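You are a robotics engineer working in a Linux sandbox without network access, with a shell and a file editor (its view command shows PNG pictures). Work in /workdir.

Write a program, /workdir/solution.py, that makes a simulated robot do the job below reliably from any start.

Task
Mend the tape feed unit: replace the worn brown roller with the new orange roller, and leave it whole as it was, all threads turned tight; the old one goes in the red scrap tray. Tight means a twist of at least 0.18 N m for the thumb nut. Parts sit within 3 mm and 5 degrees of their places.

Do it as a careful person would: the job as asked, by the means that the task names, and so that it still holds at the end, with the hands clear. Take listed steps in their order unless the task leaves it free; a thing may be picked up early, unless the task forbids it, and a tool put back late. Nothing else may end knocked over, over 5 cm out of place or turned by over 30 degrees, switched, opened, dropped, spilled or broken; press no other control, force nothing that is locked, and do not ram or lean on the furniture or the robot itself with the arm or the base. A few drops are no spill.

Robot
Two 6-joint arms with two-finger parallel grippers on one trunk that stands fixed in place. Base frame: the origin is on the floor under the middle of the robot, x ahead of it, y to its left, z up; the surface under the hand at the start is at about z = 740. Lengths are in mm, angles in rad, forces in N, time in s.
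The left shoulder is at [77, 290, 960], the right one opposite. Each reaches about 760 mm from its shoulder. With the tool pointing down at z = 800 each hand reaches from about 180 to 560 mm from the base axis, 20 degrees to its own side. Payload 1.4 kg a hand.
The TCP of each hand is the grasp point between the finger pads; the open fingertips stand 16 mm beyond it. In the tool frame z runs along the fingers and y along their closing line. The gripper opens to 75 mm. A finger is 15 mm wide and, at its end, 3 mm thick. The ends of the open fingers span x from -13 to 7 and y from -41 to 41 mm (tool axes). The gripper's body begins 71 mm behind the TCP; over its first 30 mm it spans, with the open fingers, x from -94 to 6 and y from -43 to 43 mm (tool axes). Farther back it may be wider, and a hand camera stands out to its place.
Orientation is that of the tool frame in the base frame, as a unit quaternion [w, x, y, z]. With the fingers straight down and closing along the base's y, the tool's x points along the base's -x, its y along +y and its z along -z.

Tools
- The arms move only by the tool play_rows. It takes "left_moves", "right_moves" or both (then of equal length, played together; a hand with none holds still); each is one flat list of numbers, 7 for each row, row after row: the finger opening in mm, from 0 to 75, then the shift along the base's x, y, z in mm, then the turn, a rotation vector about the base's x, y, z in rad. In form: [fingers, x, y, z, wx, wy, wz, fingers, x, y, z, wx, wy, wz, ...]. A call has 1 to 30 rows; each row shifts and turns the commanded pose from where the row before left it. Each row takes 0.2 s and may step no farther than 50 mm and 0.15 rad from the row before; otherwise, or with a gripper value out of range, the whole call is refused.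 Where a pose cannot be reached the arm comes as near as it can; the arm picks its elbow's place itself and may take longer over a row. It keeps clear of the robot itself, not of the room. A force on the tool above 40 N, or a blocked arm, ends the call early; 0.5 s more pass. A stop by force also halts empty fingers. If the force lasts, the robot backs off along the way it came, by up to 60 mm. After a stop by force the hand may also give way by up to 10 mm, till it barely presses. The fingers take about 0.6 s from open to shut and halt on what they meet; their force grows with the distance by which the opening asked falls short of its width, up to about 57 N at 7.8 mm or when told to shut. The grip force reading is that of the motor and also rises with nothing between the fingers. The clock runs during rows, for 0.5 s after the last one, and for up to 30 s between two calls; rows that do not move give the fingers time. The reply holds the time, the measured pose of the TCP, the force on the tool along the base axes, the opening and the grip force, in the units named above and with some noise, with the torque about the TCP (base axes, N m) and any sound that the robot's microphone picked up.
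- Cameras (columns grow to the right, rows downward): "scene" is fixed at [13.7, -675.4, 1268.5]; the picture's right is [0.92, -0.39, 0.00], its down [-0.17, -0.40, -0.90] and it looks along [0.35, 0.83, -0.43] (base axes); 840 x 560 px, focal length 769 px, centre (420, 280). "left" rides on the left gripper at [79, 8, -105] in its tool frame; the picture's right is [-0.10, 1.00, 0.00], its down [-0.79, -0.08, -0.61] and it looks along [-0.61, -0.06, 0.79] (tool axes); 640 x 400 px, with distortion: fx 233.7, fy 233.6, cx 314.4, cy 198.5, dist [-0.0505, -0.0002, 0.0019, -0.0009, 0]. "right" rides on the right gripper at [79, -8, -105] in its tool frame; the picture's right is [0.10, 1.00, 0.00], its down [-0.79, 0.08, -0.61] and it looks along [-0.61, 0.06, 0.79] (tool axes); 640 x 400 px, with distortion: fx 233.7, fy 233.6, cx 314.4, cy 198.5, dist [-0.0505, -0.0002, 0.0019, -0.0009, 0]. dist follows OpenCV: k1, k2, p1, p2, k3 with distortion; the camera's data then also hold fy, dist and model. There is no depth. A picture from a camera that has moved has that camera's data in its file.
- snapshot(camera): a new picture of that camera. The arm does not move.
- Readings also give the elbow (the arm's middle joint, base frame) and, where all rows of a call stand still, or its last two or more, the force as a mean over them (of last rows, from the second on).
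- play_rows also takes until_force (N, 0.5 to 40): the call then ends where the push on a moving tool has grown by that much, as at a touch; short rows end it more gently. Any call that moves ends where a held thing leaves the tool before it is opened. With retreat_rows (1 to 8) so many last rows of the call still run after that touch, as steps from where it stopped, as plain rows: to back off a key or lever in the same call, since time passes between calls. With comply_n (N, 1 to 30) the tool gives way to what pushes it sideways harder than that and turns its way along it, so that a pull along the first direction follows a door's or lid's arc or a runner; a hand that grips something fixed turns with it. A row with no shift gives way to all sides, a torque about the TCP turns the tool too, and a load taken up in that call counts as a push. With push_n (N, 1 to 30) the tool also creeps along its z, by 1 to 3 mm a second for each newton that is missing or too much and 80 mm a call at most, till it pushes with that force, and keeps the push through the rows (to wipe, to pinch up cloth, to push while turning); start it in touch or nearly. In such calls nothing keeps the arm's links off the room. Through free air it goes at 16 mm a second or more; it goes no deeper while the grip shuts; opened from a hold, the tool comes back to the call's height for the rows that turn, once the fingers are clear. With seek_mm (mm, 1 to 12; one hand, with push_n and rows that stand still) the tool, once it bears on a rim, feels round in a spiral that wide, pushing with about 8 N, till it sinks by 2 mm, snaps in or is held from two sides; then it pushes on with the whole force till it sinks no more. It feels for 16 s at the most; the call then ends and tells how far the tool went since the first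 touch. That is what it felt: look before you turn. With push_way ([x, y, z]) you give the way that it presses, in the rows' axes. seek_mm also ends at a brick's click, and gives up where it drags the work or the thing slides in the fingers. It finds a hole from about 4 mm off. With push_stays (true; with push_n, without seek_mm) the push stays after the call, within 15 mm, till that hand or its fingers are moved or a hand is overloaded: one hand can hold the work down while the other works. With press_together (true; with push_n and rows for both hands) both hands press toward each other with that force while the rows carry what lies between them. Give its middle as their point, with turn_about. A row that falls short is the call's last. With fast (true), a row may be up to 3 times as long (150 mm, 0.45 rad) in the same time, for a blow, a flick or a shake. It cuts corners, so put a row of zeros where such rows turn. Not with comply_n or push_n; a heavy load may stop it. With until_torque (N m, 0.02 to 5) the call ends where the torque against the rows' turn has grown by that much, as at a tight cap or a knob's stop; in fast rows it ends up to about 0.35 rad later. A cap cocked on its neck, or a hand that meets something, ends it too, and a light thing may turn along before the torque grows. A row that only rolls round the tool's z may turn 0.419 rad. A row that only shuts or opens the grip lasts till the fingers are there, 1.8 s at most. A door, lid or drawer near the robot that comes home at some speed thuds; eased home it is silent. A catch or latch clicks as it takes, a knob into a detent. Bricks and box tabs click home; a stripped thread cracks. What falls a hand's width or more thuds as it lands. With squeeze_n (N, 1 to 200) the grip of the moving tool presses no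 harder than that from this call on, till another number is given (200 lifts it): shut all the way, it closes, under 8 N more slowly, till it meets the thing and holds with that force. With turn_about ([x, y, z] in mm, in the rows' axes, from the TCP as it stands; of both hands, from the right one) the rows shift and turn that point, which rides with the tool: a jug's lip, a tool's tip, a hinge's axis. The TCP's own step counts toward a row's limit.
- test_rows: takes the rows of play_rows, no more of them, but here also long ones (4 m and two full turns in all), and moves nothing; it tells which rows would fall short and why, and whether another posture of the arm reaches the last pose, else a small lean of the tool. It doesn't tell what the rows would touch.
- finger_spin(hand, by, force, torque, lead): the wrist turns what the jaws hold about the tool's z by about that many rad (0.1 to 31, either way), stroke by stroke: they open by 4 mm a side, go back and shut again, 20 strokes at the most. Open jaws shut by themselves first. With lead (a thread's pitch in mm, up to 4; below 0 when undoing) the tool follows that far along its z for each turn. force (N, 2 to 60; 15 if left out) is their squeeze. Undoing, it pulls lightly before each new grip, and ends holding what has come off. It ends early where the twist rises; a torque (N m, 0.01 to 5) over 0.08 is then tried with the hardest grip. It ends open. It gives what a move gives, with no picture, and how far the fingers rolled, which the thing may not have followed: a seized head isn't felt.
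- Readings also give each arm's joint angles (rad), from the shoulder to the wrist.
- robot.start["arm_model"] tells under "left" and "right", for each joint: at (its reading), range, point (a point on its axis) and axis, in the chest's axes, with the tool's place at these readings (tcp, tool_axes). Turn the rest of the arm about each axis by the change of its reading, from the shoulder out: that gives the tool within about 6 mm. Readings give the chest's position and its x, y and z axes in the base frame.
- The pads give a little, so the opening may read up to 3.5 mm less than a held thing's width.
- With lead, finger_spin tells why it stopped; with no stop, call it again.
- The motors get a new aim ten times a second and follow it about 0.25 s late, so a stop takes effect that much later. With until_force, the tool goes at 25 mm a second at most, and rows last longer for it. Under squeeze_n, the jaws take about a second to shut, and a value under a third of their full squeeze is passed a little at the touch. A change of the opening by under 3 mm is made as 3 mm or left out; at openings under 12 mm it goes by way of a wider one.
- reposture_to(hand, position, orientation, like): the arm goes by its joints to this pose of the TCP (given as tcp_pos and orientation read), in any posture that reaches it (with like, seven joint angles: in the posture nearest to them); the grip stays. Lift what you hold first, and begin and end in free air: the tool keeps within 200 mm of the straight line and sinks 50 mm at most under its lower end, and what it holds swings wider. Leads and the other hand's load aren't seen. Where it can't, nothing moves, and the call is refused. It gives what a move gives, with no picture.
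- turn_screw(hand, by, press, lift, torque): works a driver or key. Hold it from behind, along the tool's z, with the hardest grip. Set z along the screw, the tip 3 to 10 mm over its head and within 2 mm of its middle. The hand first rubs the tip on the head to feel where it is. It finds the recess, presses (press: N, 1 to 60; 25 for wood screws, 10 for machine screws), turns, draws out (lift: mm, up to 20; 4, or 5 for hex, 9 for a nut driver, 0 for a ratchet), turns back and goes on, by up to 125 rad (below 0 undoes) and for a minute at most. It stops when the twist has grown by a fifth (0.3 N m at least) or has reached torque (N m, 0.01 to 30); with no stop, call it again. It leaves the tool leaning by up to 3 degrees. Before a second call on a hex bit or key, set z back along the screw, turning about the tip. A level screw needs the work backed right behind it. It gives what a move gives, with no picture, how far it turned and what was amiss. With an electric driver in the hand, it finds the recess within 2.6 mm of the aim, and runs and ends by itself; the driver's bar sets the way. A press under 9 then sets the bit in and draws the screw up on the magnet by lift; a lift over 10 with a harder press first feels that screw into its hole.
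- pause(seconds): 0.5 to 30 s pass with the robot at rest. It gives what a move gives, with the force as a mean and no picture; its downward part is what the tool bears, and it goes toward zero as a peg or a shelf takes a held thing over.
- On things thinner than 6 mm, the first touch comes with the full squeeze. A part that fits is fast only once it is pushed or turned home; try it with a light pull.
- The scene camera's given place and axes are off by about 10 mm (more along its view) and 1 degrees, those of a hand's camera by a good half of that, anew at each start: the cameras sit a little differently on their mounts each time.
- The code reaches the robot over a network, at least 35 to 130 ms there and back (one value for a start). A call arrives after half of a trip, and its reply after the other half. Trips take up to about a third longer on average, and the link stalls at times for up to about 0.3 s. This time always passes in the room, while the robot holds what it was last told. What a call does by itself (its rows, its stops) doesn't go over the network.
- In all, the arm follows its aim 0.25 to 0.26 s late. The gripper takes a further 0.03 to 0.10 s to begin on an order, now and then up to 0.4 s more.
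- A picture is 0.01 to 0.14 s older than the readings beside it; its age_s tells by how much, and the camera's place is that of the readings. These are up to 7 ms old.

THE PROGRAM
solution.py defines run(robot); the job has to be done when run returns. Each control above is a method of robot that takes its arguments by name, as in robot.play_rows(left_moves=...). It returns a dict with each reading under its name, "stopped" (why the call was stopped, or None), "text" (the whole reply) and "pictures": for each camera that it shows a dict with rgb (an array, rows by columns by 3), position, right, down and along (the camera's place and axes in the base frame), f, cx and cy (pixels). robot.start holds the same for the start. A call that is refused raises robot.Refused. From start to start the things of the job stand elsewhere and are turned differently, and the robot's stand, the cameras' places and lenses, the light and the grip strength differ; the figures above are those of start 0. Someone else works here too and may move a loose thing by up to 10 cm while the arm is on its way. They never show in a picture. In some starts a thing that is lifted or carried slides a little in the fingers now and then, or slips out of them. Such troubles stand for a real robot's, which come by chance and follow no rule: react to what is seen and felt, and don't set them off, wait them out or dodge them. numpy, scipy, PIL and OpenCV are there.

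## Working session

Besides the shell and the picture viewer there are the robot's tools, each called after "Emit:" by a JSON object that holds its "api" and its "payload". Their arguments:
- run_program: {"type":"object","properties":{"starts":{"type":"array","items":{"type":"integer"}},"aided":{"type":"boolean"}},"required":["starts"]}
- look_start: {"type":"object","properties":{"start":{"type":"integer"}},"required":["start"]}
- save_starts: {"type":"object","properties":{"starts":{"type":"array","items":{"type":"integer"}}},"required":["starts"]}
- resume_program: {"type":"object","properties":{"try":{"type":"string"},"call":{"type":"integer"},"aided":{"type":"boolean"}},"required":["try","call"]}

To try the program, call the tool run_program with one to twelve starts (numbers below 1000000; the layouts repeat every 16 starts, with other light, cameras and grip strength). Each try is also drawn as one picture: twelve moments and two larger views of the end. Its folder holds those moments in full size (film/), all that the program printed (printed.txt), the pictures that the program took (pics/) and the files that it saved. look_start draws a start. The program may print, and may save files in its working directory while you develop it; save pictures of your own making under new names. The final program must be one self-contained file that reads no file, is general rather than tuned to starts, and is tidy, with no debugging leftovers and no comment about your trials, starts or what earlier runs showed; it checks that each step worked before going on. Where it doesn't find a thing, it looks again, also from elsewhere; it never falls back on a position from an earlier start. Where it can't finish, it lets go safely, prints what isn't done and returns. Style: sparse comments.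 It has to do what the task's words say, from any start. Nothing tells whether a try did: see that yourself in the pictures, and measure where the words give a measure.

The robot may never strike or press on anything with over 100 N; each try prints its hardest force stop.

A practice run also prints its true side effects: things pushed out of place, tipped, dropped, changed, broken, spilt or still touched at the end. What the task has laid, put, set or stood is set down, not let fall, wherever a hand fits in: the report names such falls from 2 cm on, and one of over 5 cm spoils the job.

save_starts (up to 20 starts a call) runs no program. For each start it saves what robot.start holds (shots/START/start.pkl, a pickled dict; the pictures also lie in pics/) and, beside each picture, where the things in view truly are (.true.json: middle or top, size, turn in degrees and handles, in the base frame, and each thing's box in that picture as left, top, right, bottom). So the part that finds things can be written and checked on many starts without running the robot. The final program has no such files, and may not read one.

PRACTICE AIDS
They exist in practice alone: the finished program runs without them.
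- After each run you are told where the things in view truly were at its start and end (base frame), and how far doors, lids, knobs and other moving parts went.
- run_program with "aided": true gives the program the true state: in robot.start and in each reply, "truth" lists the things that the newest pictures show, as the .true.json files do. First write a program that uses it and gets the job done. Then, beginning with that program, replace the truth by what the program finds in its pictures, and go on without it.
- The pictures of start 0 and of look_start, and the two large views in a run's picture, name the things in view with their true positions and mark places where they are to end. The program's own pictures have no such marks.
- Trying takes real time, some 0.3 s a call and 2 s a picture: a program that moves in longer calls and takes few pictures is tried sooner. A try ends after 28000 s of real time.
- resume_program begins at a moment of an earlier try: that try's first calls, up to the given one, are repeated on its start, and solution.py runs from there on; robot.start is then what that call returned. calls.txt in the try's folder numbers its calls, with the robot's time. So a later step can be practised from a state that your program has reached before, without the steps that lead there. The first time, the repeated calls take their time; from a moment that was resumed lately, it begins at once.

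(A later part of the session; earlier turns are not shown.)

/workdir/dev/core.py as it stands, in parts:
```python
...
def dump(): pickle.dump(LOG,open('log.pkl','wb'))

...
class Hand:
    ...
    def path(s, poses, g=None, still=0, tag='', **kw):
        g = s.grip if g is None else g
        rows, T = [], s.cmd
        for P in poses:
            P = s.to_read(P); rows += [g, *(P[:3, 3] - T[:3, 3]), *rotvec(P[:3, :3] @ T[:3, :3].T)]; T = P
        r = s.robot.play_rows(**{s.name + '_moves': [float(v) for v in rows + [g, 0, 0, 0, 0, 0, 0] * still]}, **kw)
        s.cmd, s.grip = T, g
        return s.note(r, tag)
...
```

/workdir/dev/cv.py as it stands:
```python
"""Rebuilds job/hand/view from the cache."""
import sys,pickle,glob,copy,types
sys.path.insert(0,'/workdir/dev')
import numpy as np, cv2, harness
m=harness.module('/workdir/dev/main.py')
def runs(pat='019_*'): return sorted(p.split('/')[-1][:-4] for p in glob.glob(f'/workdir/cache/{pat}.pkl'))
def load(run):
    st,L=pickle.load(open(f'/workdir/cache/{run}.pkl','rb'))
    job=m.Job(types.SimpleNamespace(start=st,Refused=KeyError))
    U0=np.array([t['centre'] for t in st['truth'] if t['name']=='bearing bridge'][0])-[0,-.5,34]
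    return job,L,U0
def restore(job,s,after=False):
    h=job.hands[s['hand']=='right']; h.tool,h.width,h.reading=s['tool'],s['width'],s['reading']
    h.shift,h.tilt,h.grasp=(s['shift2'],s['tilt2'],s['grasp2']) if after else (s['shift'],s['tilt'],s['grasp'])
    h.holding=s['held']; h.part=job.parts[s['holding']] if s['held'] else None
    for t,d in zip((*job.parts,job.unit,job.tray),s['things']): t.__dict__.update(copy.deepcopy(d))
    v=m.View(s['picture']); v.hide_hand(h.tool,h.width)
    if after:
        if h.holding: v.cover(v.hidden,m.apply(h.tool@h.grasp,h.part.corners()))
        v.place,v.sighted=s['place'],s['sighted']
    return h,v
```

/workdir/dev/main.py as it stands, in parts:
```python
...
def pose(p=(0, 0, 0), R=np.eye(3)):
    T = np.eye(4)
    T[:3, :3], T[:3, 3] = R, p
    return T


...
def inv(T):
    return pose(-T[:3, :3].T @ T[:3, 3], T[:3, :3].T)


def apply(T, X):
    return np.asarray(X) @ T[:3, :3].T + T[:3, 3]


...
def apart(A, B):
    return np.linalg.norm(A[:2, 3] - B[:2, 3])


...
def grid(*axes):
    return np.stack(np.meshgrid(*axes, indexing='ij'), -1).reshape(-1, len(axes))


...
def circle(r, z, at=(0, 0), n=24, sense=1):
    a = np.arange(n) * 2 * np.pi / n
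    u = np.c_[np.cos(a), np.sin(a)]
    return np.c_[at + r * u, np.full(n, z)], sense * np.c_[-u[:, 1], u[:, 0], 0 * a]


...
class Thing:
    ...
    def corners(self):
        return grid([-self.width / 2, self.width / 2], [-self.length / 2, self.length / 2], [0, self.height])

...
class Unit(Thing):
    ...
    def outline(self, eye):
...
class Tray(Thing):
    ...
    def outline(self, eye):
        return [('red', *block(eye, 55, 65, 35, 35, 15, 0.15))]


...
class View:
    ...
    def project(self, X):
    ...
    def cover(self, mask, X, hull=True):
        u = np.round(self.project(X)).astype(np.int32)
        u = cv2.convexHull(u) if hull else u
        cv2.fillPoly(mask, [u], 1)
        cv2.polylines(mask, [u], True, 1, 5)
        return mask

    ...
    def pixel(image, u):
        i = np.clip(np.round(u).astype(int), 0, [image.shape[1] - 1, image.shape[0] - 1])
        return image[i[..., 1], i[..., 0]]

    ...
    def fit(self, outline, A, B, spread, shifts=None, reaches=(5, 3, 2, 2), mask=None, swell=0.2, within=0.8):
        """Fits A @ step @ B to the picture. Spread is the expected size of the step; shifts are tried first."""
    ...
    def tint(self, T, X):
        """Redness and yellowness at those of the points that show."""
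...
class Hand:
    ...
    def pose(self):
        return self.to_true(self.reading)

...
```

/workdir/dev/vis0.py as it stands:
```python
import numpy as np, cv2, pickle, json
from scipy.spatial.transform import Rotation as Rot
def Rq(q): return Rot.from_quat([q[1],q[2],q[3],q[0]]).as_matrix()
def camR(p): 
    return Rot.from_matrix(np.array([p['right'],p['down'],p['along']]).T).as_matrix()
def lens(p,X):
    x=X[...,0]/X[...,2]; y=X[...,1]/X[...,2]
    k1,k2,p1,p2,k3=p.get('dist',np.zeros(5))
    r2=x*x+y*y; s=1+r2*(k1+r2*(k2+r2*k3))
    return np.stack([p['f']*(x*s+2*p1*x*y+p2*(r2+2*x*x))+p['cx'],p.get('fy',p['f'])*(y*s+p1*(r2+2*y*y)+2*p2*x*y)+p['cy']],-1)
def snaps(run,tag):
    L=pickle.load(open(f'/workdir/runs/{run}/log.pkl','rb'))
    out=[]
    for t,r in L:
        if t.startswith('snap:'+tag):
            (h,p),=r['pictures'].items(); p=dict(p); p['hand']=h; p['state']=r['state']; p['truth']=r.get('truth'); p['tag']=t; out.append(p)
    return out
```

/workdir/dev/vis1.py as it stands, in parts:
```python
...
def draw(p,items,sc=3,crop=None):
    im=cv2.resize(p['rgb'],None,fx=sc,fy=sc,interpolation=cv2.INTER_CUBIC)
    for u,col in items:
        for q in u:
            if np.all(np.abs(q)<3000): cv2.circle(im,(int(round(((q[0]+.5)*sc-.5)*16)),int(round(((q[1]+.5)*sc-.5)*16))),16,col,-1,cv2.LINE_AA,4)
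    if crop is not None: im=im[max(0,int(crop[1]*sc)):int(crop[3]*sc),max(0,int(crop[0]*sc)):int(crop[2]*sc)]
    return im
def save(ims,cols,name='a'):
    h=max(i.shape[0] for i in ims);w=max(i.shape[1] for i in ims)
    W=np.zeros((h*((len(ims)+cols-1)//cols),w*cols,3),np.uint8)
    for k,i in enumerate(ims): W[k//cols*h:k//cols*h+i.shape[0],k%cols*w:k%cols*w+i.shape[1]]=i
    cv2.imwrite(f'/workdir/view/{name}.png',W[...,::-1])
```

```bash
cd /workdir; n=$(grep -n "close by" runs/022_start59/details.txt | head -1 | cut -d: -f1); sed -n "$((n-8)),$((n+62))p" runs/022_start59/details.txt | cut -c1-230
```

```text
Done: put the bridge back.
#192 286.1 l move<travel pad [299.1 378.5 969.4] yaw 1 F [-3.8 -0.2 -2.4] tq 0.01 g 40.6  
#193 289.7 r move<travel pad [271.6 -95.  865.4] yaw 90 F [-2.9 -1.3  1.6] tq -0.02 g 39.8  
#194 look find<close_in<pick unit 0.93(0.83)/0.86 sighted True shift [-3.2  3.4 -1.1] [ 3.1  0.1 -2.9]
     spot thumb nut True [26] nut 0.99(0.96)/1.00 nut 0.71(0.69)/1.00 nut 0.67(0.66)/1.00 [-103.9  -54.6  -28.9] err [-0.8  0.9 -1.9] tilt 90/90
#195 291.9 r move<travel pad [273.2 -94.  779.5] yaw 90 F [-2.  -0.2  2.5] tq -0.01 g 39.8  
#196 look close_in<pick<shift unit 0.50(0.30)/0.87 unit 0.66(0.60)/0.87 sighted True shift [-0.4 -8.4  5.4] [ 3.7  0.2 -1.4]
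     spot thumb nut False [104] nut 0.75(0.74)/1.00 nut 0.75(0.74)/1.00 nut 0.74(0.74)/1.00  
Trying again: the thumb nut does not show from close by.
#197 295.9 r move<recover pad [ 273.6 -104.5  865.4] yaw 92 F [ 0.3 -1.  -3.5] tq 0.01 g 39.8  
#198 297.9 r move<travel pad [272.1 -91.9 865.1] yaw 91 F [-2.6 -3.4 -0.2] tq 0.04 g 39.8  
#199 look find<close_in<pick unit 0.95(0.79)/0.84 sighted True shift [ 1.   3.5 -0.6] [ 2.8  0.8 -2.7]
     spot thumb nut True [26] nut 0.99(0.96)/1.00 nut 0.69(0.68)/1.00 nut 0.67(0.63)/1.00 [-103.7  -54.7  -28.9] err [-0.7  0.8 -1.9] tilt 90/90
#200 299.2 r move<travel pad [271.9 -81.8 864.2] yaw 90 F [ 0.8 -0.9 -1.6] tq 0.05 g 39.8  
#201 301.4 r move<travel pad [271.8 -94.4 780.5] yaw 90 F [0.  0.2 2.6] tq 0.0 g 39.8  
#202 look close_in<pick<shift unit 0.52(0.28)/0.80 unit 0.66(0.60)/0.90 sighted True shift [-1.  -8.   5.3] [ 3.8  0.3 -1.2]
     spot thumb nut False [104] nut 0.74(0.73)/1.00 nut 0.74(0.73)/1.00 nut 0.72(0.71)/1.00  
Trying again: the thumb nut does not show from close by.
#203 305.4 r move<recover pad [ 268.9 -104.   865.3] yaw 91 F [ 0.4 -0.3 -2.8] tq 0.02 g 39.8  
#204 307.4 r move<travel pad [272.4 -91.7 865.5] yaw 91 F [-0.3 -0.8  0. ] tq 0.06 g 39.8  
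#205 look find<close_in<pick unit 0.93(0.76)/0.83 sighted True shift [-1.6  3.3 -1.7] [ 3.   0.1 -3. ]
     spot thumb nut True [26] nut 0.99(0.97)/1.00 nut 0.68(0.65)/1.00 nut 0.68(0.62)/1.00 [-103.7  -54.5  -28.9] err [-0.7  1.  -1.9] tilt 90/90
#206 308.8 r move<travel pad [271.8 -81.8 863.5] yaw 89 F [ 0.4 -0.1 -2.9] tq 0.03 g 39.8  
#207 311.0 r move<travel pad [272.9 -94.5 780.7] yaw 90 F [0.4 0.7 3.2] tq -0.11 g 39.8  
#208 look close_in<pick<shift unit 0.52(0.32)/0.87 unit 0.68(0.62)/0.89 sighted True shift [-0.8 -7.4  5.4] [ 3.7  0.3 -1.4]
     spot thumb nut True [26] nut 0.73(0.73)/1.00 nut 0.71(0.71)/1.00 nut 0.73(0.69)/1.00 [-106.7  -56.2  -26.5] err [-3.3 -0.7  0.5] tilt 90/90
#209 313.0 r move<close_in pad [269.  -94.5 763.8] yaw 93 F [-1.8 -1.   4. ] tq 0.0 g 39.8  
#210 314.2 r move<close_in pad [269.6 -94.4 755.1] yaw 93 F [-1.8 -0.7  2.1] tq -0.03 g 39.8  
#211 315.6 r shut<pick pad [270.5 -94.4 754.9] yaw 93 F [2.1 0.3 1.1] tq -0.04 g 24.4  
#212 317.3 r move<pick pad [271.2 -94.2 863.3] yaw 93 F [ 0.3 -1.1 -3.3] tq 0.06 g 24.4  
#213 324.0 r move<travel pad [270.3 -94.  862.6] yaw -59 F [ 5.2  0.9 -1.3] tq 0.02 g 24.4  
#214 325.3 r move<travel pad [270.1 -91.1 863. ] yaw -74 F [ 3.5  0.  -2.3] tq 0.08 g 24.4  
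#215 look park<shift<fetch nut 0.87(0.85)/0.65 unit 0.42(0.33)/0.85 unit 1.00(0.98)/0.75 sighted True shift [ 3.  -3.8 -0.6] [ 4.3 -0.9 -2.6] grasp [-9.3  0.1 -3.7] [-23.3 -45.9  90.4] load [-97.2 -56.3  67.3] 104.3 err [-0.6  0.3
#216 327.5 r move<set_down pad [271.3 -91.3 761.6] yaw -75 F [-0.7  1.1  2.5] tq -0.05 g 24.4  
#217 328.3 r sink<set_down pad [271.3 -91.4 757.8] yaw -75 F [-1.5 -0.1  2.4] tq -0.05 g 24.4  
#218 329.1 r sink<set_down pad [271.3 -91.  756. ] yaw -75 F [-1.6 -1.2  2.3] tq -0.01 g 24.4  
#219 329.8 r sink<set_down pad [270.8 -91.1 752.7] yaw -75 F [-0.8  0.6  2.3] tq -0.01 g 24.4  
#220 330.6 r sink<set_down pad [270.8 -90.9 749.3] yaw -75 F [-1.7  0.   2.5] tq -0.04 g 24.4  
#221 331.4 r sink<set_down pad [270.5 -91.2 746.6] yaw -75 F [-2.1 -0.2  2.8] tq 0.01 g 24.4  
#222 332.2 r sink<set_down pad [270.4 -90.8 745.4] yaw -75 F [-3.1 -0.9  4.6] tq -0.04 g 24.4  
#223 332.9 r sink<set_down pad [269.8 -88.8 745.1] yaw -75 F [-2.4 -2.5  8.2] tq -0.07 g 24.4  
#224 333.7 r sink<set_down pad [270.1 -88.8 745.6] yaw -75 F [ 0.1 -0.6 -1.6] tq -0.05 g 24.4  
#225 334.7 r release<set_down pad [265.8 -90.2 746.2] yaw -75 F [-2.  -1.3  3.7] tq -0.05 g 40.2  
#226 336.1 r move<set_down pad [266.4 -90.5 862.9] yaw -75 F [ 1.5  0.3 -2.9] tq 0.05 g 40.4  
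#227 look find<park<shift unit 1.00(1.00)/0.72 sighted True shift [ 3.9 -3.8 -0.5] [ 4.2 -1.  -2.9]
     spot thumb nut True [26] nut 0.84(0.81)/1.00 nut 0.84(0.80)/1.00 nut 0.85(0.80)/1.00 [-102.2  -54.5  -34.6] err [0.8 1.4 3.1] tilt 45/0
#228 343.2 r move<travel pad [273.6 -91.3 864.9] yaw 89 F [2.6 3.3 0.4] tq -0.03 g 40.4  
#229 look find<close_in<pick unit 0.39(0.30)/0.81 unit 0.91(0.86)/0.86 sighted True shift [-3.2  3.9 -2.1] [ 2.9 -0.1 -3.1]
     spot thumb nut True [26] nut 1.00(0.92)/1.00 nut 0.86(0.83)/1.00 nut 0.84(0.82)/1.00 [-103.1  -61.2  -41. ] err [-0.1  0.3 -1. ] tilt 0/0
#230 344.6 r move<travel pad [272.1 -92.  865. ] yaw 90 F [2.4 3.6 0.5] tq -0.05 g 40.4  
#231 look find<close_in<pick unit 0.95(0.91)/0.83 sighted True shift [-3.2  4.1 -1.4] [ 2.9 -0.2 -3.1]
     spot thumb nut True nut 1.00(0.98)/1.00 [-103.2  -61.5  -40.4] err [-0.2 -0.  -0.4] tilt 0/0
#232 345.9 r move<travel pad [272.1 -92.9 781.5] yaw 90 F [-0.6  0.   3. ] tq -0.02 g 40.4  
#233 look close_in<pick<fetch unit 0.82(0.76)/0.61 unit 0.82(0.82)/0.61 sighted True shift [-3.   7.7 -3. ] [ 1.  -1.  -3.7]
     spot thumb nut True nut 1.00(0.97)/1.00 [-104.1  -62.8  -40.7] err [-1.1 -1.3 -0.7] tilt 0/0
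#234 347.3 r move<close_in pad [271.9 -93.3 762.1] yaw 90 F [-0.4 -0.9  2.6] tq -0.02 g 40.4  
#235 348.4 r move<close_in pad [272.2 -92.7 753.1] yaw 90 F [-1.7  0.   2.3] tq -0.04 g 40.4  
#236 349.6 r shut<pick pad [272.7 -92.5 752.9] yaw 90 F [-2.6 -2.1  1.4] tq -0.01 g 25.0  
#237 351.4 r move<pick pad [273.9 -92.7 862.6] yaw 90 F [-0.8  0.3 -4. ] tq -0.05 g 25.0  
#238 354.2 r move<travel pad [375.6 -90.9 865.4] yaw 145 F [-4.5 -1.2 -1.5] tq -0.05 g 25.0  
#239 look look_at_unit<offers<screw_on nut 0.95(0.91)/0.65 unit 0.99(0.87)/0.95 sighted True shift [ 2.6 -0.7  0.1] [ 3.6 -0.6 -3.5] grasp [-3.8 -0.   5.1] [1.5 0.9 3.1] load [  0.6 -58.8  72.1] 51.4 err [-1.6  1.4  0.1] tilt 2/4
#240 356.1 r move<line_up pad [380.  -94.4 847.6] yaw 145 F [-0.1  0.2  0.5] tq 0.01 g 25.0  
#241 look look_at_unit<line_up<offers nut 1.00(0.99)/0.64 unit 0.93(0.91)/1.00 sighted True shift [ 3.7 -2.8  0.3] [ 3.7 -0.9 -3.9] grasp [-4.2 -0.3  5.4] [2.  0.3 3. ] load [  1.  -62.8  51.3] 51.6 err [-1.   0.6  0.3] tilt 1/2
#242 357.6 r move<line_up pad [381.1 -94.8 848. ] yaw 145 F [0.7 0.  0.9] tq 0.03 g 25.0  
#243 look look_at_unit<line_up<offers nut 1.00(0.99)/0.64 unit 0.95(0.94)/1.00 sighted True shift [ 3.8 -3.3 -0.2] [ 3.8 -0.8 -4. ] grasp [-4.7 -0.3  6.3] [2.3 0.5 2.9] load [ -0.1 -61.   50.4] 51.9 err [-2.1  1.4 -0.6] tilt 1/2
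#244 359.1 r move<line_up pad [380.4 -97.1 847.7] yaw 145 F [2.  0.  1.1] tq -0.01 g 25.0  
#245 look look_at_unit<line_up<offers nut 1.00(1.00)/0.64 unit 0.95(0.94)/1.00 sighted True shift [ 3.7 -3.4 -0.2] [ 3.7 -0.9 -4. ] grasp [-4.6 -0.4  6.2] [2.5 0.7 2.8] load [ -0.6 -63.3  50.7] 51.5 err [-1.6  1.3 -0.3] tilt 0/2
#246 360.5 r move<line_up pad [381.8 -95.9 848.5] yaw 145 F [-3.1 -1.8  0.1] tq 0.03 g 25.0  
#247 look look_at_unit<line_up<offers nut 1.00(1.00)/0.65 unit 0.94(0.93)/1.00 sighted True shift [ 3.4 -2.6 -0.1] [ 3.7 -0.9 -3.9] grasp [-4.3 -0.4  5.9] [2.7 0.9 2.7] load [  0.4 -61.2  51.5] 51.6 err [-1.7  1.3 -0.5] tilt 1/2
#248 362.0 r move<line_up pad [381.1 -96.2 848.2] yaw 145 F [-0.5  0.2  0.9] tq -0.01 g 25.0  
#249 look look_at_unit<line_up<offers nut 1.00(1.00)/0.65 unit 0.95(0.94)/1.00 sighted True shift [ 3.2 -1.8 -0.2] [ 3.7 -0.8 -3.8] grasp [-4.  -0.4  5.3] [2.9 0.8 2.7] load [  0.2 -61.9  51.8] 51.6 err [-0.8  0.7 -0.2] tilt 0/2
```

```bash
cd /workdir; cat dev/show.py | head -40; python3 dev/show.py 022_start59 196 208 >/dev/null; cp view/a.png view/b.png; python3 dev/show.py 022_start50 55 58 >/dev/null; python3 -c "
from PIL import Image
a,b=Image.open('/workdir/view/b.png'),Image.open('/workdir/view/a.png'); print(a.size,b.size)
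c=Image.new('RGB',(a.width,a.height+b.height)); c.paste(a,(0,0)); c.paste(b,(0,a.height)); c.save('/workdir/view/a.png')"
```

```text
"""show.py RUN call[,x,y,r] ... : replays and draws the (best) fits of these looks"""
import sys,io,contextlib
sys.path.insert(0,'/workdir/dev')
import numpy as np, cv2, harness
from vis1 import draw,save
def views(run,calls,current=False):
    got={}
    def hook(rec,job,h,v):
        if rec.n in calls: got[rec.n]=v
    harness.HOOK[:]=[hook]
    with contextlib.redirect_stdout(io.StringIO()):
        rec=harness.go(None,run,upto=max(calls)+1,current=current)
    return got,rec.m
if __name__=='__main__':
    run=sys.argv[1]; args=[[int(v) for v in c.split(',')] for c in sys.argv[2:]]
    got,m=views(run,[a[0] for a in args]); ims=[]
    for c,*crop in args:
        v=got[c]; items=[]; best={}
        for o,f in getattr(v,'fits',[]):
            k=getattr(o,'__self__',None)
            if k not in best or f.merit>best[k][1].merit: best[k]=(o,f)
        for o,f in best.values():
            for layer,X,D in o(m.inv(f.pose)[:3,3]):
                if len(X): items.append((v.project(m.apply(f.pose,X)),(255,0,255) if f.match>.78 else (0,255,255)))
        if crop:
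            x,y,r=crop; sc=240/r; im=draw(v.picture,items,sc); im=im[int(max(y-r,0)*sc):int((y+r)*sc),int(max(x-r,0)*sc):int((x+r)*sc)]
            ims.append(cv2.resize(im,(480,480)))
        else: ims.append(draw(v.picture,items,1.25))
    save(ims,2 if ims[0].shape[1]>500 else 3)
(1600, 500) (1600, 500)
```

View /workdir/view/a.png

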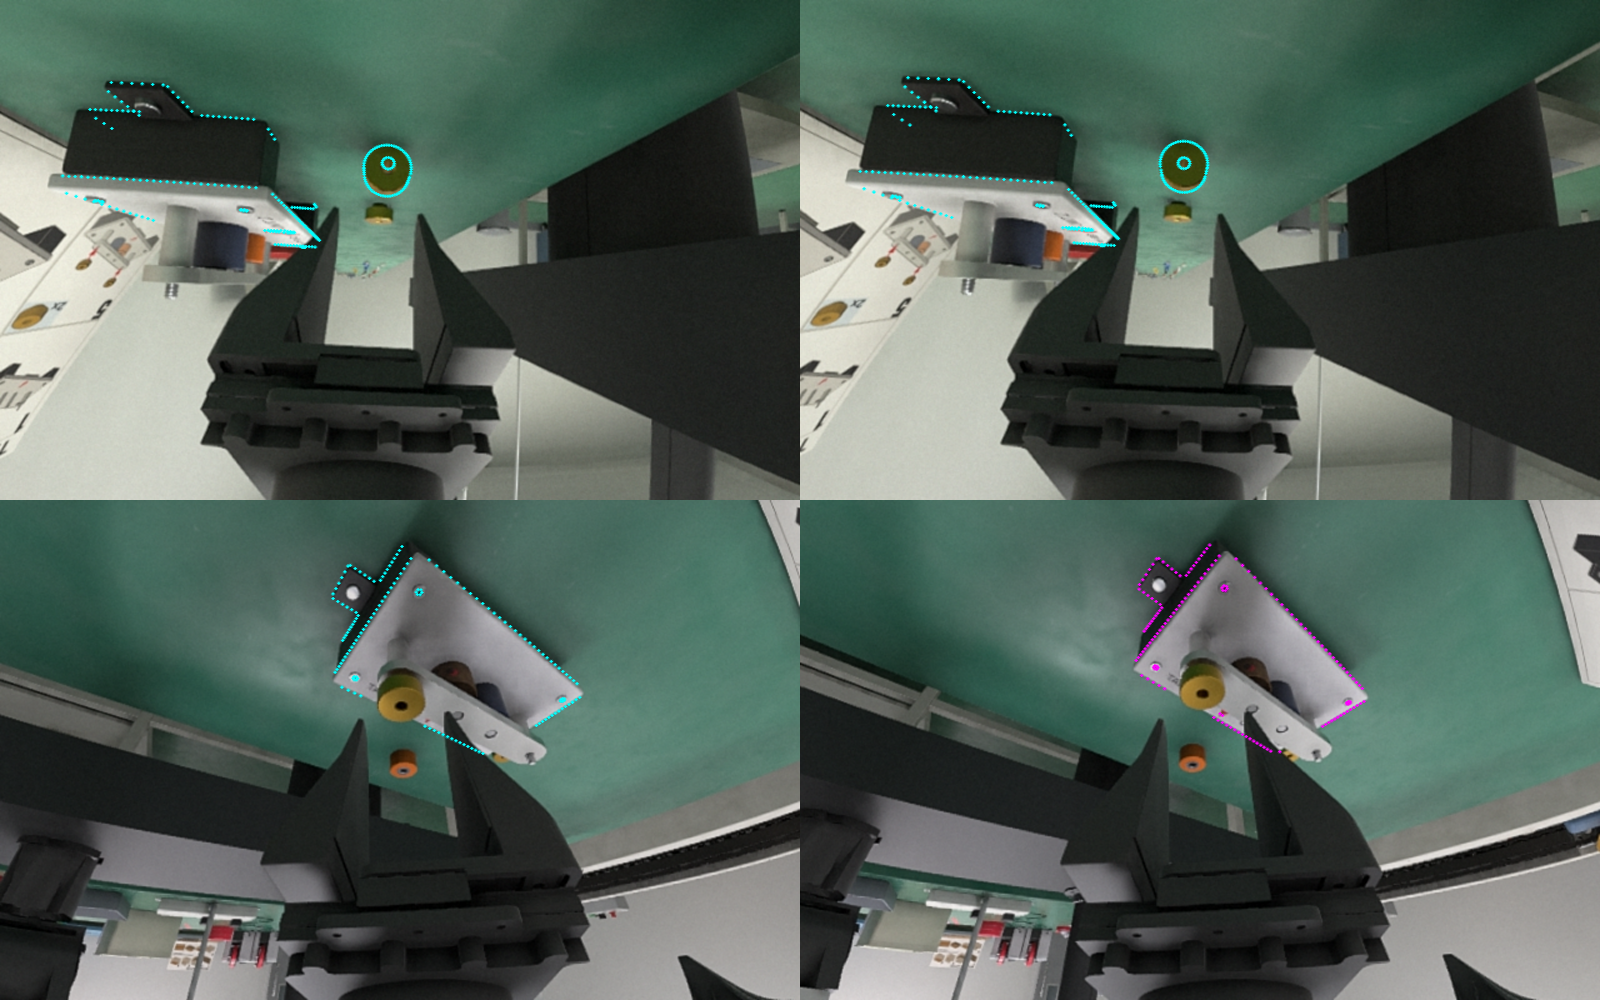

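```bash
cd /workdir; for s in 60 61 63 51 48 49 52; do python3 dev/cache2.py 022_start$s & [ $(jobs -r | wc -l) -ge 2 ] && wait -n; done; wait; cat > dev/t30.py <<'E'
import sys; sys.path.insert(0,'/workdir/dev')
from cv import *
np.set_printoptions(precision=2,suppress=True,linewidth=200)
out=[]
for run in runs('022_*')+runs('019_*'):
    job,L,U0=load(run)
    for s in L:
        h,v=restore(job,s)
        if job.unit.pose is None or m.apart(h.pose(),job.unit.pose)>=175: continue
        if h.holding: v.cover(v.hidden,m.apply(h.tool@s['grasp2'],h.part.corners()))
        A,B,across=h.tool,m.inv(h.pose())@job.unit.pose,np.arange(-24,24.1,2)
        f=v.fit(job.unit.outline,A,B,[4,4,4,.015,.015,.015],reaches=(8,5,3,2,2),swell=.3)
        g=f
        if f.match<.88: g=v.fit(job.unit.outline,A,B,[10,10,10,.06,.06,.06],m.grid(across,across,[-10,0,10]),(10,10,8,5,3,2,2),swell=.3)
        pad=lambda f:m.apply(m.inv(f.pose)@h.tool,m.PAD)
        p0=m.apply(m.inv(job.unit.pose)@h.pose(),m.PAD)
        eye=(m.inv(job.unit.pose)@h.pose()@m.inv(h.tool))[:3,3]
        out.append((run,s['n'],s['by'],f.match,f.main,f.seen,g.match,g.main,g.seen,pad(f)-p0,pad(g)-p0,eye))
pickle.dump(out,open('/workdir/cache/t30.out','wb'))
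E
time python3 dev/t30.py; python3 - <<'E'
import pickle,numpy as np
np.set_printoptions(precision=0,suppress=True,linewidth=200)
O=pickle.load(open('/workdir/cache/t30.out','rb'))
print(len(O))
for o in O:
    b=max(o[3],o[6])
    if .6<b<.82 and o[5]>.35: print(o[0][:3]+o[0][9:],o[1],o[2][:18],'n %.2f/%.2f w %.2f/%.2f'%(o[3],o[4],o[6],o[7]),o[9],o[10],'eye',o[11])
E
```

```text
022_start61 61 356
022_start60 79 391
022_start63 55 329
022_start51 66 359
022_start48 61 343
022_start49 60 350
022_start52 66 368
1262
02248 57 look_at_unit<reach n 0.81/1.00 w 0.81/1.00 [0. 1. 0.] [0. 1. 0.] eye [ 97. 104. 155.]
02248 142 close_in<pick<fetc n 0.70/0.96 w 0.77/1.00 [-1.  2.  3.] [1. 2. 2.] eye [-83. 144.  82.]
02248 158 look_at_unit<line_ n 0.80/1.00 w 0.81/1.00 [ 0.  0. -0.] [ 0.  0. -0.] eye [ 10. 123. 135.]
02248 174 load_lift<put_on<< n 0.73/1.00 w 0.73/1.00 [1. 1. 2.] [1. 1. 2.] eye [ 11. 121.  94.]
02248 279 find<close_in<pick n 0.77/0.88 w 0.78/0.89 [ 3.  1. -1.] [ 4.  1. -1.] eye [-24. 231. 168.]
02249 146 close_in<pick<fetc n 0.76/0.94 w 0.77/0.95 [1. 3. 0.] [1. 3. 0.] eye [-217.  -58.   90.]
02249 218 close_in<pick<fetc n 0.81/0.83 w 0.81/0.83 [-0. -0.  1.] [-0. -0.  1.] eye [-168. -120.   85.]
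02249 282 close_in<pick<fetc n 0.69/0.98 w 0.64/0.96 [2. 5. 1.] [ 2. 10.  2.] eye [-220.   56.   90.]
02250 55 look_at_unit<reach n 0.75/0.74 w 0.75/0.74 [-0. -1.  1.] [-0. -1.  1.] eye [ 85. 132. 165.]
02250 104 find<park<take_off n 0.78/0.90 w 0.77/0.90 [2. 4. 1.] [2. 5. 1.] eye [-134.  156.  181.]
02250 149 close_in<pick<shif n 0.49/0.45 w 0.78/0.93 [-0.  4.  1.] [-3.  8.  3.] eye [ -44. -132.   22.]
02250 177 look_at_unit<line_ n 0.81/0.98 w 0.81/0.98 [-2. -1. -0.] [-2. -1. -0.] eye [ -1. 122. 153.]
02250 196 load_lift<put_on<< n 0.76/0.99 w 0.76/0.99 [ 0. -0.  0.] [ 0. -0.  0.] eye [  0. 124. 110.]
02250 299 find<close_in<pick n 0.71/0.68 w 0.72/0.72 [ 4. -0.  2.] [ 4. -0.  3.] eye [-107.  158.  179.]
02250 301 close_in<pick<fetc n 0.59/0.88 w 0.66/0.98 [-1.  0.  1.] [2. 0. 1.] eye [-107.  157.   94.]
02251 118 look_at_unit<reach n 0.77/0.99 w 0.77/0.99 [ 0. -0.  0.] [ 0. -0.  0.] eye [  4. 129. 122.]
02251 147 look_at_unit<line_ n 0.82/0.99 w 0.82/0.99 [-1. -0.  0.] [-1. -0.  0.] eye [  2. 125. 147.]
02251 169 load_lift<put_on<< n 0.74/0.99 w 0.74/0.99 [0. 1. 1.] [0. 1. 1.] eye [  3. 125. 105.]
02252 307 close_in<pick<fetc n 0.81/1.00 w 0.81/1.00 [1. 0. 0.] [1. 0. 0.] eye [-98. 150.  89.]
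02253 293 look_at_unit<run_d n 0.81/0.86 w 0.81/0.86 [ 0. -0.  0.] [ 0. -0.  0.] eye [  77. -129.  144.]
02256 179 close_in<pick<fetc n 0.79/1.00 w 0.79/1.00 [0. 0. 1.] [0. 0. 1.] eye [-137.  -54.   84.]
02256 210 close_in<pick<fetc n 0.73/0.91 w 0.70/0.89 [ 0. -0.  1.] [ 3. -5.  0.] eye [-211.  -53.   91.]
02256 279 close_in<pick<fetc n 0.78/0.91 w 0.78/0.91 [-0.  1.  1.] [-0.  2.  1.] eye [-213.   40.   92.]
02259 196 close_in<pick<shif n 0.50/0.78 w 0.66/0.90 [ 6.  3. -0.] [  1. -10.   7.] eye [-102. -208.   30.]
02259 202 close_in<pick<shif n 0.52/0.70 w 0.66/0.89 [ 8. 13. -6.] [-3. -9.  7.] eye [-104. -209.   31.]
02259 208 close_in<pick<shif n 0.52/0.80 w 0.68/0.89 [4. 4. 0.] [-1. -9.  8.] eye [-103. -209.   32.]
02259 302 close_in<pick<fetc n 0.82/0.94 w 0.78/0.90 [1. 2. 1.] [1. 2. 2.] eye [-101.  156.   93.]
02260 153 close_in<pick<fetc n 0.62/0.93 w 0.62/0.93 [-0.  4.  2.] [0. 4. 2.] eye [-167.  119.   91.]
02260 325 close_in<pick<fetc n 0.72/0.92 w 0.72/0.92 [0. 1. 1.] [0. 1. 1.] eye [-209.   31.   95.]
02261 141 find<close_in<pick n 0.82/0.99 w 0.82/0.99 [-3. -1. -3.] [-3. -1. -3.] eye [-169.  114.  174.]
02261 143 close_in<pick<fetc n 0.65/0.91 w 0.64/0.90 [-0.  1.  1.] [-0.  1.  1.] eye [-166.  112.   89.]
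02261 225 close_in<pick<fetc n 0.77/1.00 w 0.77/1.00 [-0. -3.  2.] [ 0. -4.  2.] eye [-203.  -50.   88.]
02261 295 close_in<pick<fetc n 0.79/1.00 w 0.77/1.00 [ 1. -1.  2.] [ 1. -1.  2.] eye [-208.   42.   88.]
02262 119 park<shift<take_of n 0.81/0.93 w 0.79/0.90 [-5.  1.  1.] [-4.  1.  1.] eye [-126.  200.  174.]
02262 154 close_in<pick<fetc n 0.69/0.91 w 0.47/0.77 [-1.  3.  0.] [ 0. -0. -6.] eye [-247.  -37.   93.]
02262 228 close_in<pick<fetc n 0.72/0.95 w 0.74/0.95 [ 3. -2. -1.] [ 3. -2. -1.] eye [-152. -122.   92.]
02262 356 close_in<pick<fetc n 0.73/0.93 w 0.66/0.91 [-1.  3.  2.] [-5. 15.  6.] eye [-216.   56.   91.]
02263 146 close_in<pick<fetc n 0.81/0.87 w 0.81/0.87 [ 1.  0. -2.] [ 1.  0. -2.] eye [-148. -158.   95.]
02263 270 close_in<pick<fetc n 0.80/1.00 w 0.79/1.00 [1. 1. 1.] [1. 1. 1.] eye [-91. 154.  90.]
01910 178 look_at_unit<reach n 0.76/0.97 w 0.76/0.97 [1. 1. 1.] [1. 1. 1.] eye [  5. 128. 126.]
01910 183 look_at_unit<reach n 0.77/1.00 w 0.77/1.00 [1. 1. 1.] [1. 1. 1.] eye [  5. 129. 127.]
01911 116 look_at_unit<reach n 0.81/1.00 w 0.81/1.00 [1. 1. 1.] [1. 1. 1.] eye [ 11. 130. 121.]
01911 198 close_in<pick<fetc n 0.82/0.96 w 0.81/0.85 [-1. -2.  1.] [ 1. -3.  2.] eye [ -96. -147.   95.]
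01911 258 close_in<pick<fetc n 0.73/0.94 w 0.78/0.96 [-0.  2.  1.] [2. 2. 0.] eye [-93. 163.  91.]
01914 132 close_in<pick<fetc n 0.70/0.88 w 0.70/0.88 [-1.  2.  0.] [-1.  3.  0.] eye [-243.  -37.   90.]
01914 244 find<close_in<pick n 0.78/0.74 w 0.79/0.75 [ 5.  1. -2.] [ 5.  1. -2.] eye [ -94. -179.  168.]
01914 309 close_in<pick<fetc n 0.77/0.98 w 0.68/0.87 [1. 2. 1.] [ 2. 10.  3.] eye [-216.   51.   90.]
0193 161 load_lift<put_on<< n 0.79/1.00 w 0.79/1.00 [1. 1. 2.] [1. 2. 2.] eye [  6. 122. 102.]
0194 160 load_lift<put_on<< n 0.77/1.00 w 0.78/1.00 [1. 1. 1.] [1. 1. 1.] eye [  3. 118. 104.]
0194 268 close_in<pick<fetc n 0.73/1.00 w 0.73/1.00 [1. 1. 1.] [1. 1. 1.] eye [-102.  147.   92.]
0195 115 look_at_unit<reach n 0.81/0.99 w 0.81/0.99 [-1.  1.  0.] [-1.  1.  0.] eye [ 14. 127. 121.]
0195 170 close_in<pick<fetc n 0.81/0.78 w 0.80/0.78 [ 1. -0.  1.] [ 1. -0.  1.] eye [-135. -134.  105.]
0196 143 close_in<pick<fetc n 0.78/0.78 w 0.78/0.78 [ 1. -1.  1.] [ 1. -1.  1.] eye [-177. -166.   88.]
0196 177 close_in<pick<fetc n 0.73/0.89 w 0.74/0.89 [-2.  0.  1.] [-2.  1.  1.] eye [-140. -200.   84.]
0196 226 find<close_in<pick n 0.78/0.86 w 0.78/0.86 [-2.  3. -1.] [-2.  2. -1.] eye [-16.  25. 230.]
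0196 244 close_in<pick<fetc n 0.62/0.88 w 0.60/0.88 [ 1. -1.  1.] [ 2. -2.  2.] eye [-214.   65.   90.]
0198 212 close_in<pick<fetc n 0.75/1.00 w 0.62/0.92 [-1. -3.  2.] [-5. -8.  5.] eye [-208.  -47.   91.]
0198 281 close_in<pick<fetc n 0.72/0.95 w 0.78/0.93 [-0.  0.  0.] [-1.  1.  1.] eye [-209.   43.   93.]
0199 52 look_at_unit<reach n 0.80/0.91 w 0.80/0.91 [ 0.  0. -0.] [ 0.  0. -0.] eye [101. 110. 181.]
0199 55 look_at_unit<reach n 0.82/0.91 w 0.82/0.91 [ 0.  0. -1.] [ 0.  1. -1.] eye [100. 110. 179.]
0199 57 look_at_unit<reach n 0.78/0.94 w 0.77/0.94 [-0.  0.  1.] [-0.  0.  1.] eye [101. 111. 167.]
0199 60 look_at_unit<reach n 0.81/0.93 w 0.81/0.93 [-1. -1. -0.] [-1. -1. -0.] eye [103. 110. 177.]
0199 62 look_at_unit<reach n 0.79/0.91 w 0.79/0.91 [-1. -1.  1.] [-1. -1.  1.] eye [102. 112. 166.]
0199 67 look_at_unit<reach n 0.79/0.92 w 0.79/0.92 [0. 1. 1.] [0. 1. 1.] eye [102. 109. 168.]
0199 99 park<take_off<<lam n 0.82/0.96 w 0.82/0.96 [ 1.  3. -0.] [1. 4. 0.] eye [-125.  155.  180.]
0199 136 look_at_unit<reach n 0.79/0.99 w 0.79/0.99 [1. 1. 1.] [1. 1. 1.] eye [  8. 126. 127.]
0199 141 look_at_unit<reach n 0.79/0.99 w 0.79/0.99 [1. 0. 1.] [1. 0. 1.] eye [  9. 129. 130.]
0199 146 look_at_unit<reach n 0.78/0.99 w 0.78/0.99 [1. 1. 2.] [1. 1. 2.] eye [  8. 128. 127.]
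0199 151 look_at_unit<reach n 0.80/0.99 w 0.80/0.99 [-0. -0.  1.] [-0. -0.  1.] eye [ 10. 128. 129.]
real	0m51.366s
user	0m50.769s
sys	0m0.575s
```

```bash
cd /workdir; cat > dev/t31.py <<'E'
import sys; sys.path.insert(0,'/workdir/dev')
from cv import *
np.set_printoptions(precision=2,suppress=True,linewidth=200)
rows=[]
for run in runs('022_*')+runs('019_*'):
    job,L,U0=load(run)
    for s in L:
        h,v=restore(job,s,True)
        if not v.sighted or not s['truth']: continue
        for t in s['truth']:
            if t['name']!='thumb nut' or t['tilt']>3: continue
            p=np.array(t['centre'])-U0-[0,0,8]
            T=m.inv(v.place)@job.unit.pose@m.pose(p)
            if np.linalg.norm(T[:3,3])>230: continue
            f=v.fit(job.nuts[0].outline if p[2]>0 else job.nuts[0].loose_outline,T,np.eye(4),[2,2,2,.01,.01,.01])
            if f.match<.6 or f.seen<.5: continue
            a=v.tint(f.pose,m.circle(9.5,14)[0]); b=v.tint(f.pose,m.circle(11,6)[0])
            u=v.project(m.apply(f.pose,m.circle(9.5,14)[0])); rgb=np.median(v.pixel(v.rgb,u),0)
            rows.append((run,s['n'],p[2],f.match,a,b,rgb,(m.inv(T)@f.pose)[:3,3]))
print(len(rows))
for r in sorted(rows,key=lambda r:r[4][1])[:30]: print(r[0],r[1],'z %.0f match %.2f'%r[2:4],*r[4:])
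A=np.array([r[4] for r in rows]);B=np.array([r[5] for r in rows]); print(np.nanmin(A,0),np.nanmax(A,0),np.nanmin(B,0),np.nanmax(B,0))
E
python3 dev/t31.py
```

```text
573
022_start53 282 z 38 match 0.85 [0.02 0.15] [0.18 0.52] [247.5 244.  216. ] [0.35 0.02 2.56]
019_start2 10 z 38 match 0.91 [0.   0.16] [0.15 0.48] [255. 255. 225.] [0.64 0.13 2.  ]
022_start56 346 z 43 match 0.83 [-0.02  0.17] [0.19 0.51] [241.  245.  213.5] [1.   0.24 2.02]
022_start53 304 z 38 match 0.81 [0.02 0.17] [0.18 0.53] [236. 233. 200.] [0.45 0.12 2.12]
022_start56 329 z 43 match 0.91 [-0.02  0.18] [0.19 0.48] [242.  246.  212.5] [0.73 0.21 1.97]
022_start53 293 z 38 match 0.81 [0.02 0.18] [0.17 0.5 ] [253.  249.5 215.5] [0.29 0.03 2.15]
022_start56 336 z 43 match 0.83 [-0.02  0.18] [0.2  0.47] [231.  235.  200.5] [0.93 0.28 2.06]
022_start56 360 z 43 match 0.86 [-0.02  0.18] [0.19 0.48] [243.  247.  212.5] [1.04 0.32 2.13]
022_start56 303 z 43 match 0.86 [-0.02  0.19] [0.19 0.46] [250.  254.  218.5] [0.9  0.24 2.11]
022_start56 313 z 43 match 0.90 [-0.02  0.19] [0.18 0.49] [242.  245.  209.5] [0.59 0.55 1.55]
022_start56 320 z 43 match 0.85 [-0.02  0.19] [0.19 0.48] [249.  253.  217.5] [0.87 0.18 2.1 ]
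022_start56 323 z 43 match 0.82 [-0.02  0.19] [0.19 0.48] [251.  255.  219.5] [0.97 0.06 2.24]
022_start56 353 z 43 match 0.86 [-0.02  0.19] [0.2  0.48] [244.  247.5 211.5] [1.06 0.21 2.23]
022_start56 306 z 43 match 0.81 [-0.02  0.19] [0.18 0.48] [249.  253.  216.5] [1.07 0.15 2.29]
022_start56 327 z 43 match 0.80 [-0.02  0.19] [0.19 0.48] [231.  235.5 198.5] [0.93 0.19 2.21]
022_start56 339 z 43 match 0.88 [-0.02  0.2 ] [0.2  0.48] [240.  243.  205.5] [0.92 0.3  1.99]
022_start56 344 z 43 match 0.82 [-0.02  0.2 ] [0.21 0.47] [230. 233. 195.] [1.02 0.12 2.29]
022_start56 318 z 43 match 0.88 [-0.02  0.2 ] [0.19 0.44] [232.  235.  196.5] [0.84 0.13 2.09]
022_start61 320 z 43 match 0.85 [0.  0.2] [0.22 0.4 ] [255.  255.  216.5] [ 0.85 -0.14  2.09]
022_start56 332 z 43 match 0.85 [-0.02  0.21] [0.2  0.44] [236. 240. 201.] [0.92 0.1  2.16]
022_start56 334 z 43 match 0.82 [-0.02  0.21] [0.18 0.46] [227. 230. 191.] [0.9  0.01 2.27]
022_start53 315 z 38 match 0.78 [0.   0.21] [0.18 0.5 ] [255. 255. 215.] [0.4  0.15 2.1 ]
022_start56 316 z 43 match 0.88 [-0.02  0.21] [0.18 0.49] [227.  231.5 191.5] [1.01 0.47 2.07]
022_start56 356 z 43 match 0.82 [-0.02  0.21] [0.18 0.49] [250.  253.5 213.5] [0.9  0.45 1.9 ]
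022_start56 311 z 43 match 0.82 [-0.02  0.22] [0.18 0.41] [249. 252. 211.] [0.97 0.   2.49]
022_start53 297 z 38 match 0.84 [0.   0.22] [0.2  0.44] [255. 255. 213.] [ 0.7  -0.35  3.3 ]
022_start56 358 z 43 match 0.88 [-0.02  0.22] [0.19 0.48] [227. 231. 189.] [1.17 0.32 2.34]
022_start56 351 z 43 match 0.85 [-0.02  0.23] [0.18 0.42] [230.  233.5 189. ] [0.99 0.1  2.3 ]
022_start53 310 z 38 match 0.69 [0.   0.24] [0.21 0.46] [255. 255. 210.] [0.61 0.14 2.27]
022_start62 317 z 43 match 0.65 [0.01 0.24] [0.16 0.42] [213.5 211.  165.5] [0.02 0.62 2.04]
[-0.02  0.15] [0.34 0.78] [-0.54  0.34] [0.27 1.  ]
```

```bash
cd /workdir; cat > dev/t32.py <<'E'
import sys; sys.path.insert(0,'/workdir/dev')
from cv import *
from vis1 import draw,save
ims=[]
for run,n in (('022_start53',282),('022_start53',297),('022_start56',313)):
    job,L,U0=load(run); s=[s for s in L if s['n']==n][0]
    h,v=restore(job,s,True)
    t=min([t for t in s['truth'] if t['name']=='thumb nut'],key=lambda t:np.linalg.norm(np.array(t['centre'])-U0+job.unit.pose[:3,3]-h.pose()[:3,3]))
    T=m.inv(v.place)@job.unit.pose@m.pose(np.array(t['centre'])-U0-[0,0,8])
    f=v.fit(job.nuts[0].outline,T,np.eye(4),[.7,.7,8,.01,.01,.01])
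    x,y=v.project(m.apply(T,[0,0,10])); r=40; sc=6
    for pic,items in ((v.picture,[(v.project(m.apply(P,X)),c) for P,c in ((T,(0,255,255)),(f.pose,(255,0,255))) for l,X,D in job.nuts[0].outline(m.inv(P)[:3,3]) if len(X)]),(dict(v.picture,rgb=np.dstack([np.clip(v.layers['yellow']*1.5+40,0,255).astype(np.uint8)]*3)),[])):
        im=draw(pic,items,sc); ims.append(cv2.resize(im[int((y-r)*sc):int((y+r)*sc),int((x-r)*sc):int((x+r)*sc)],(480,480)))
save(ims[::2]+ims[1::2],3)
E
python3 dev/t32.py
```

```text
(no output)
```

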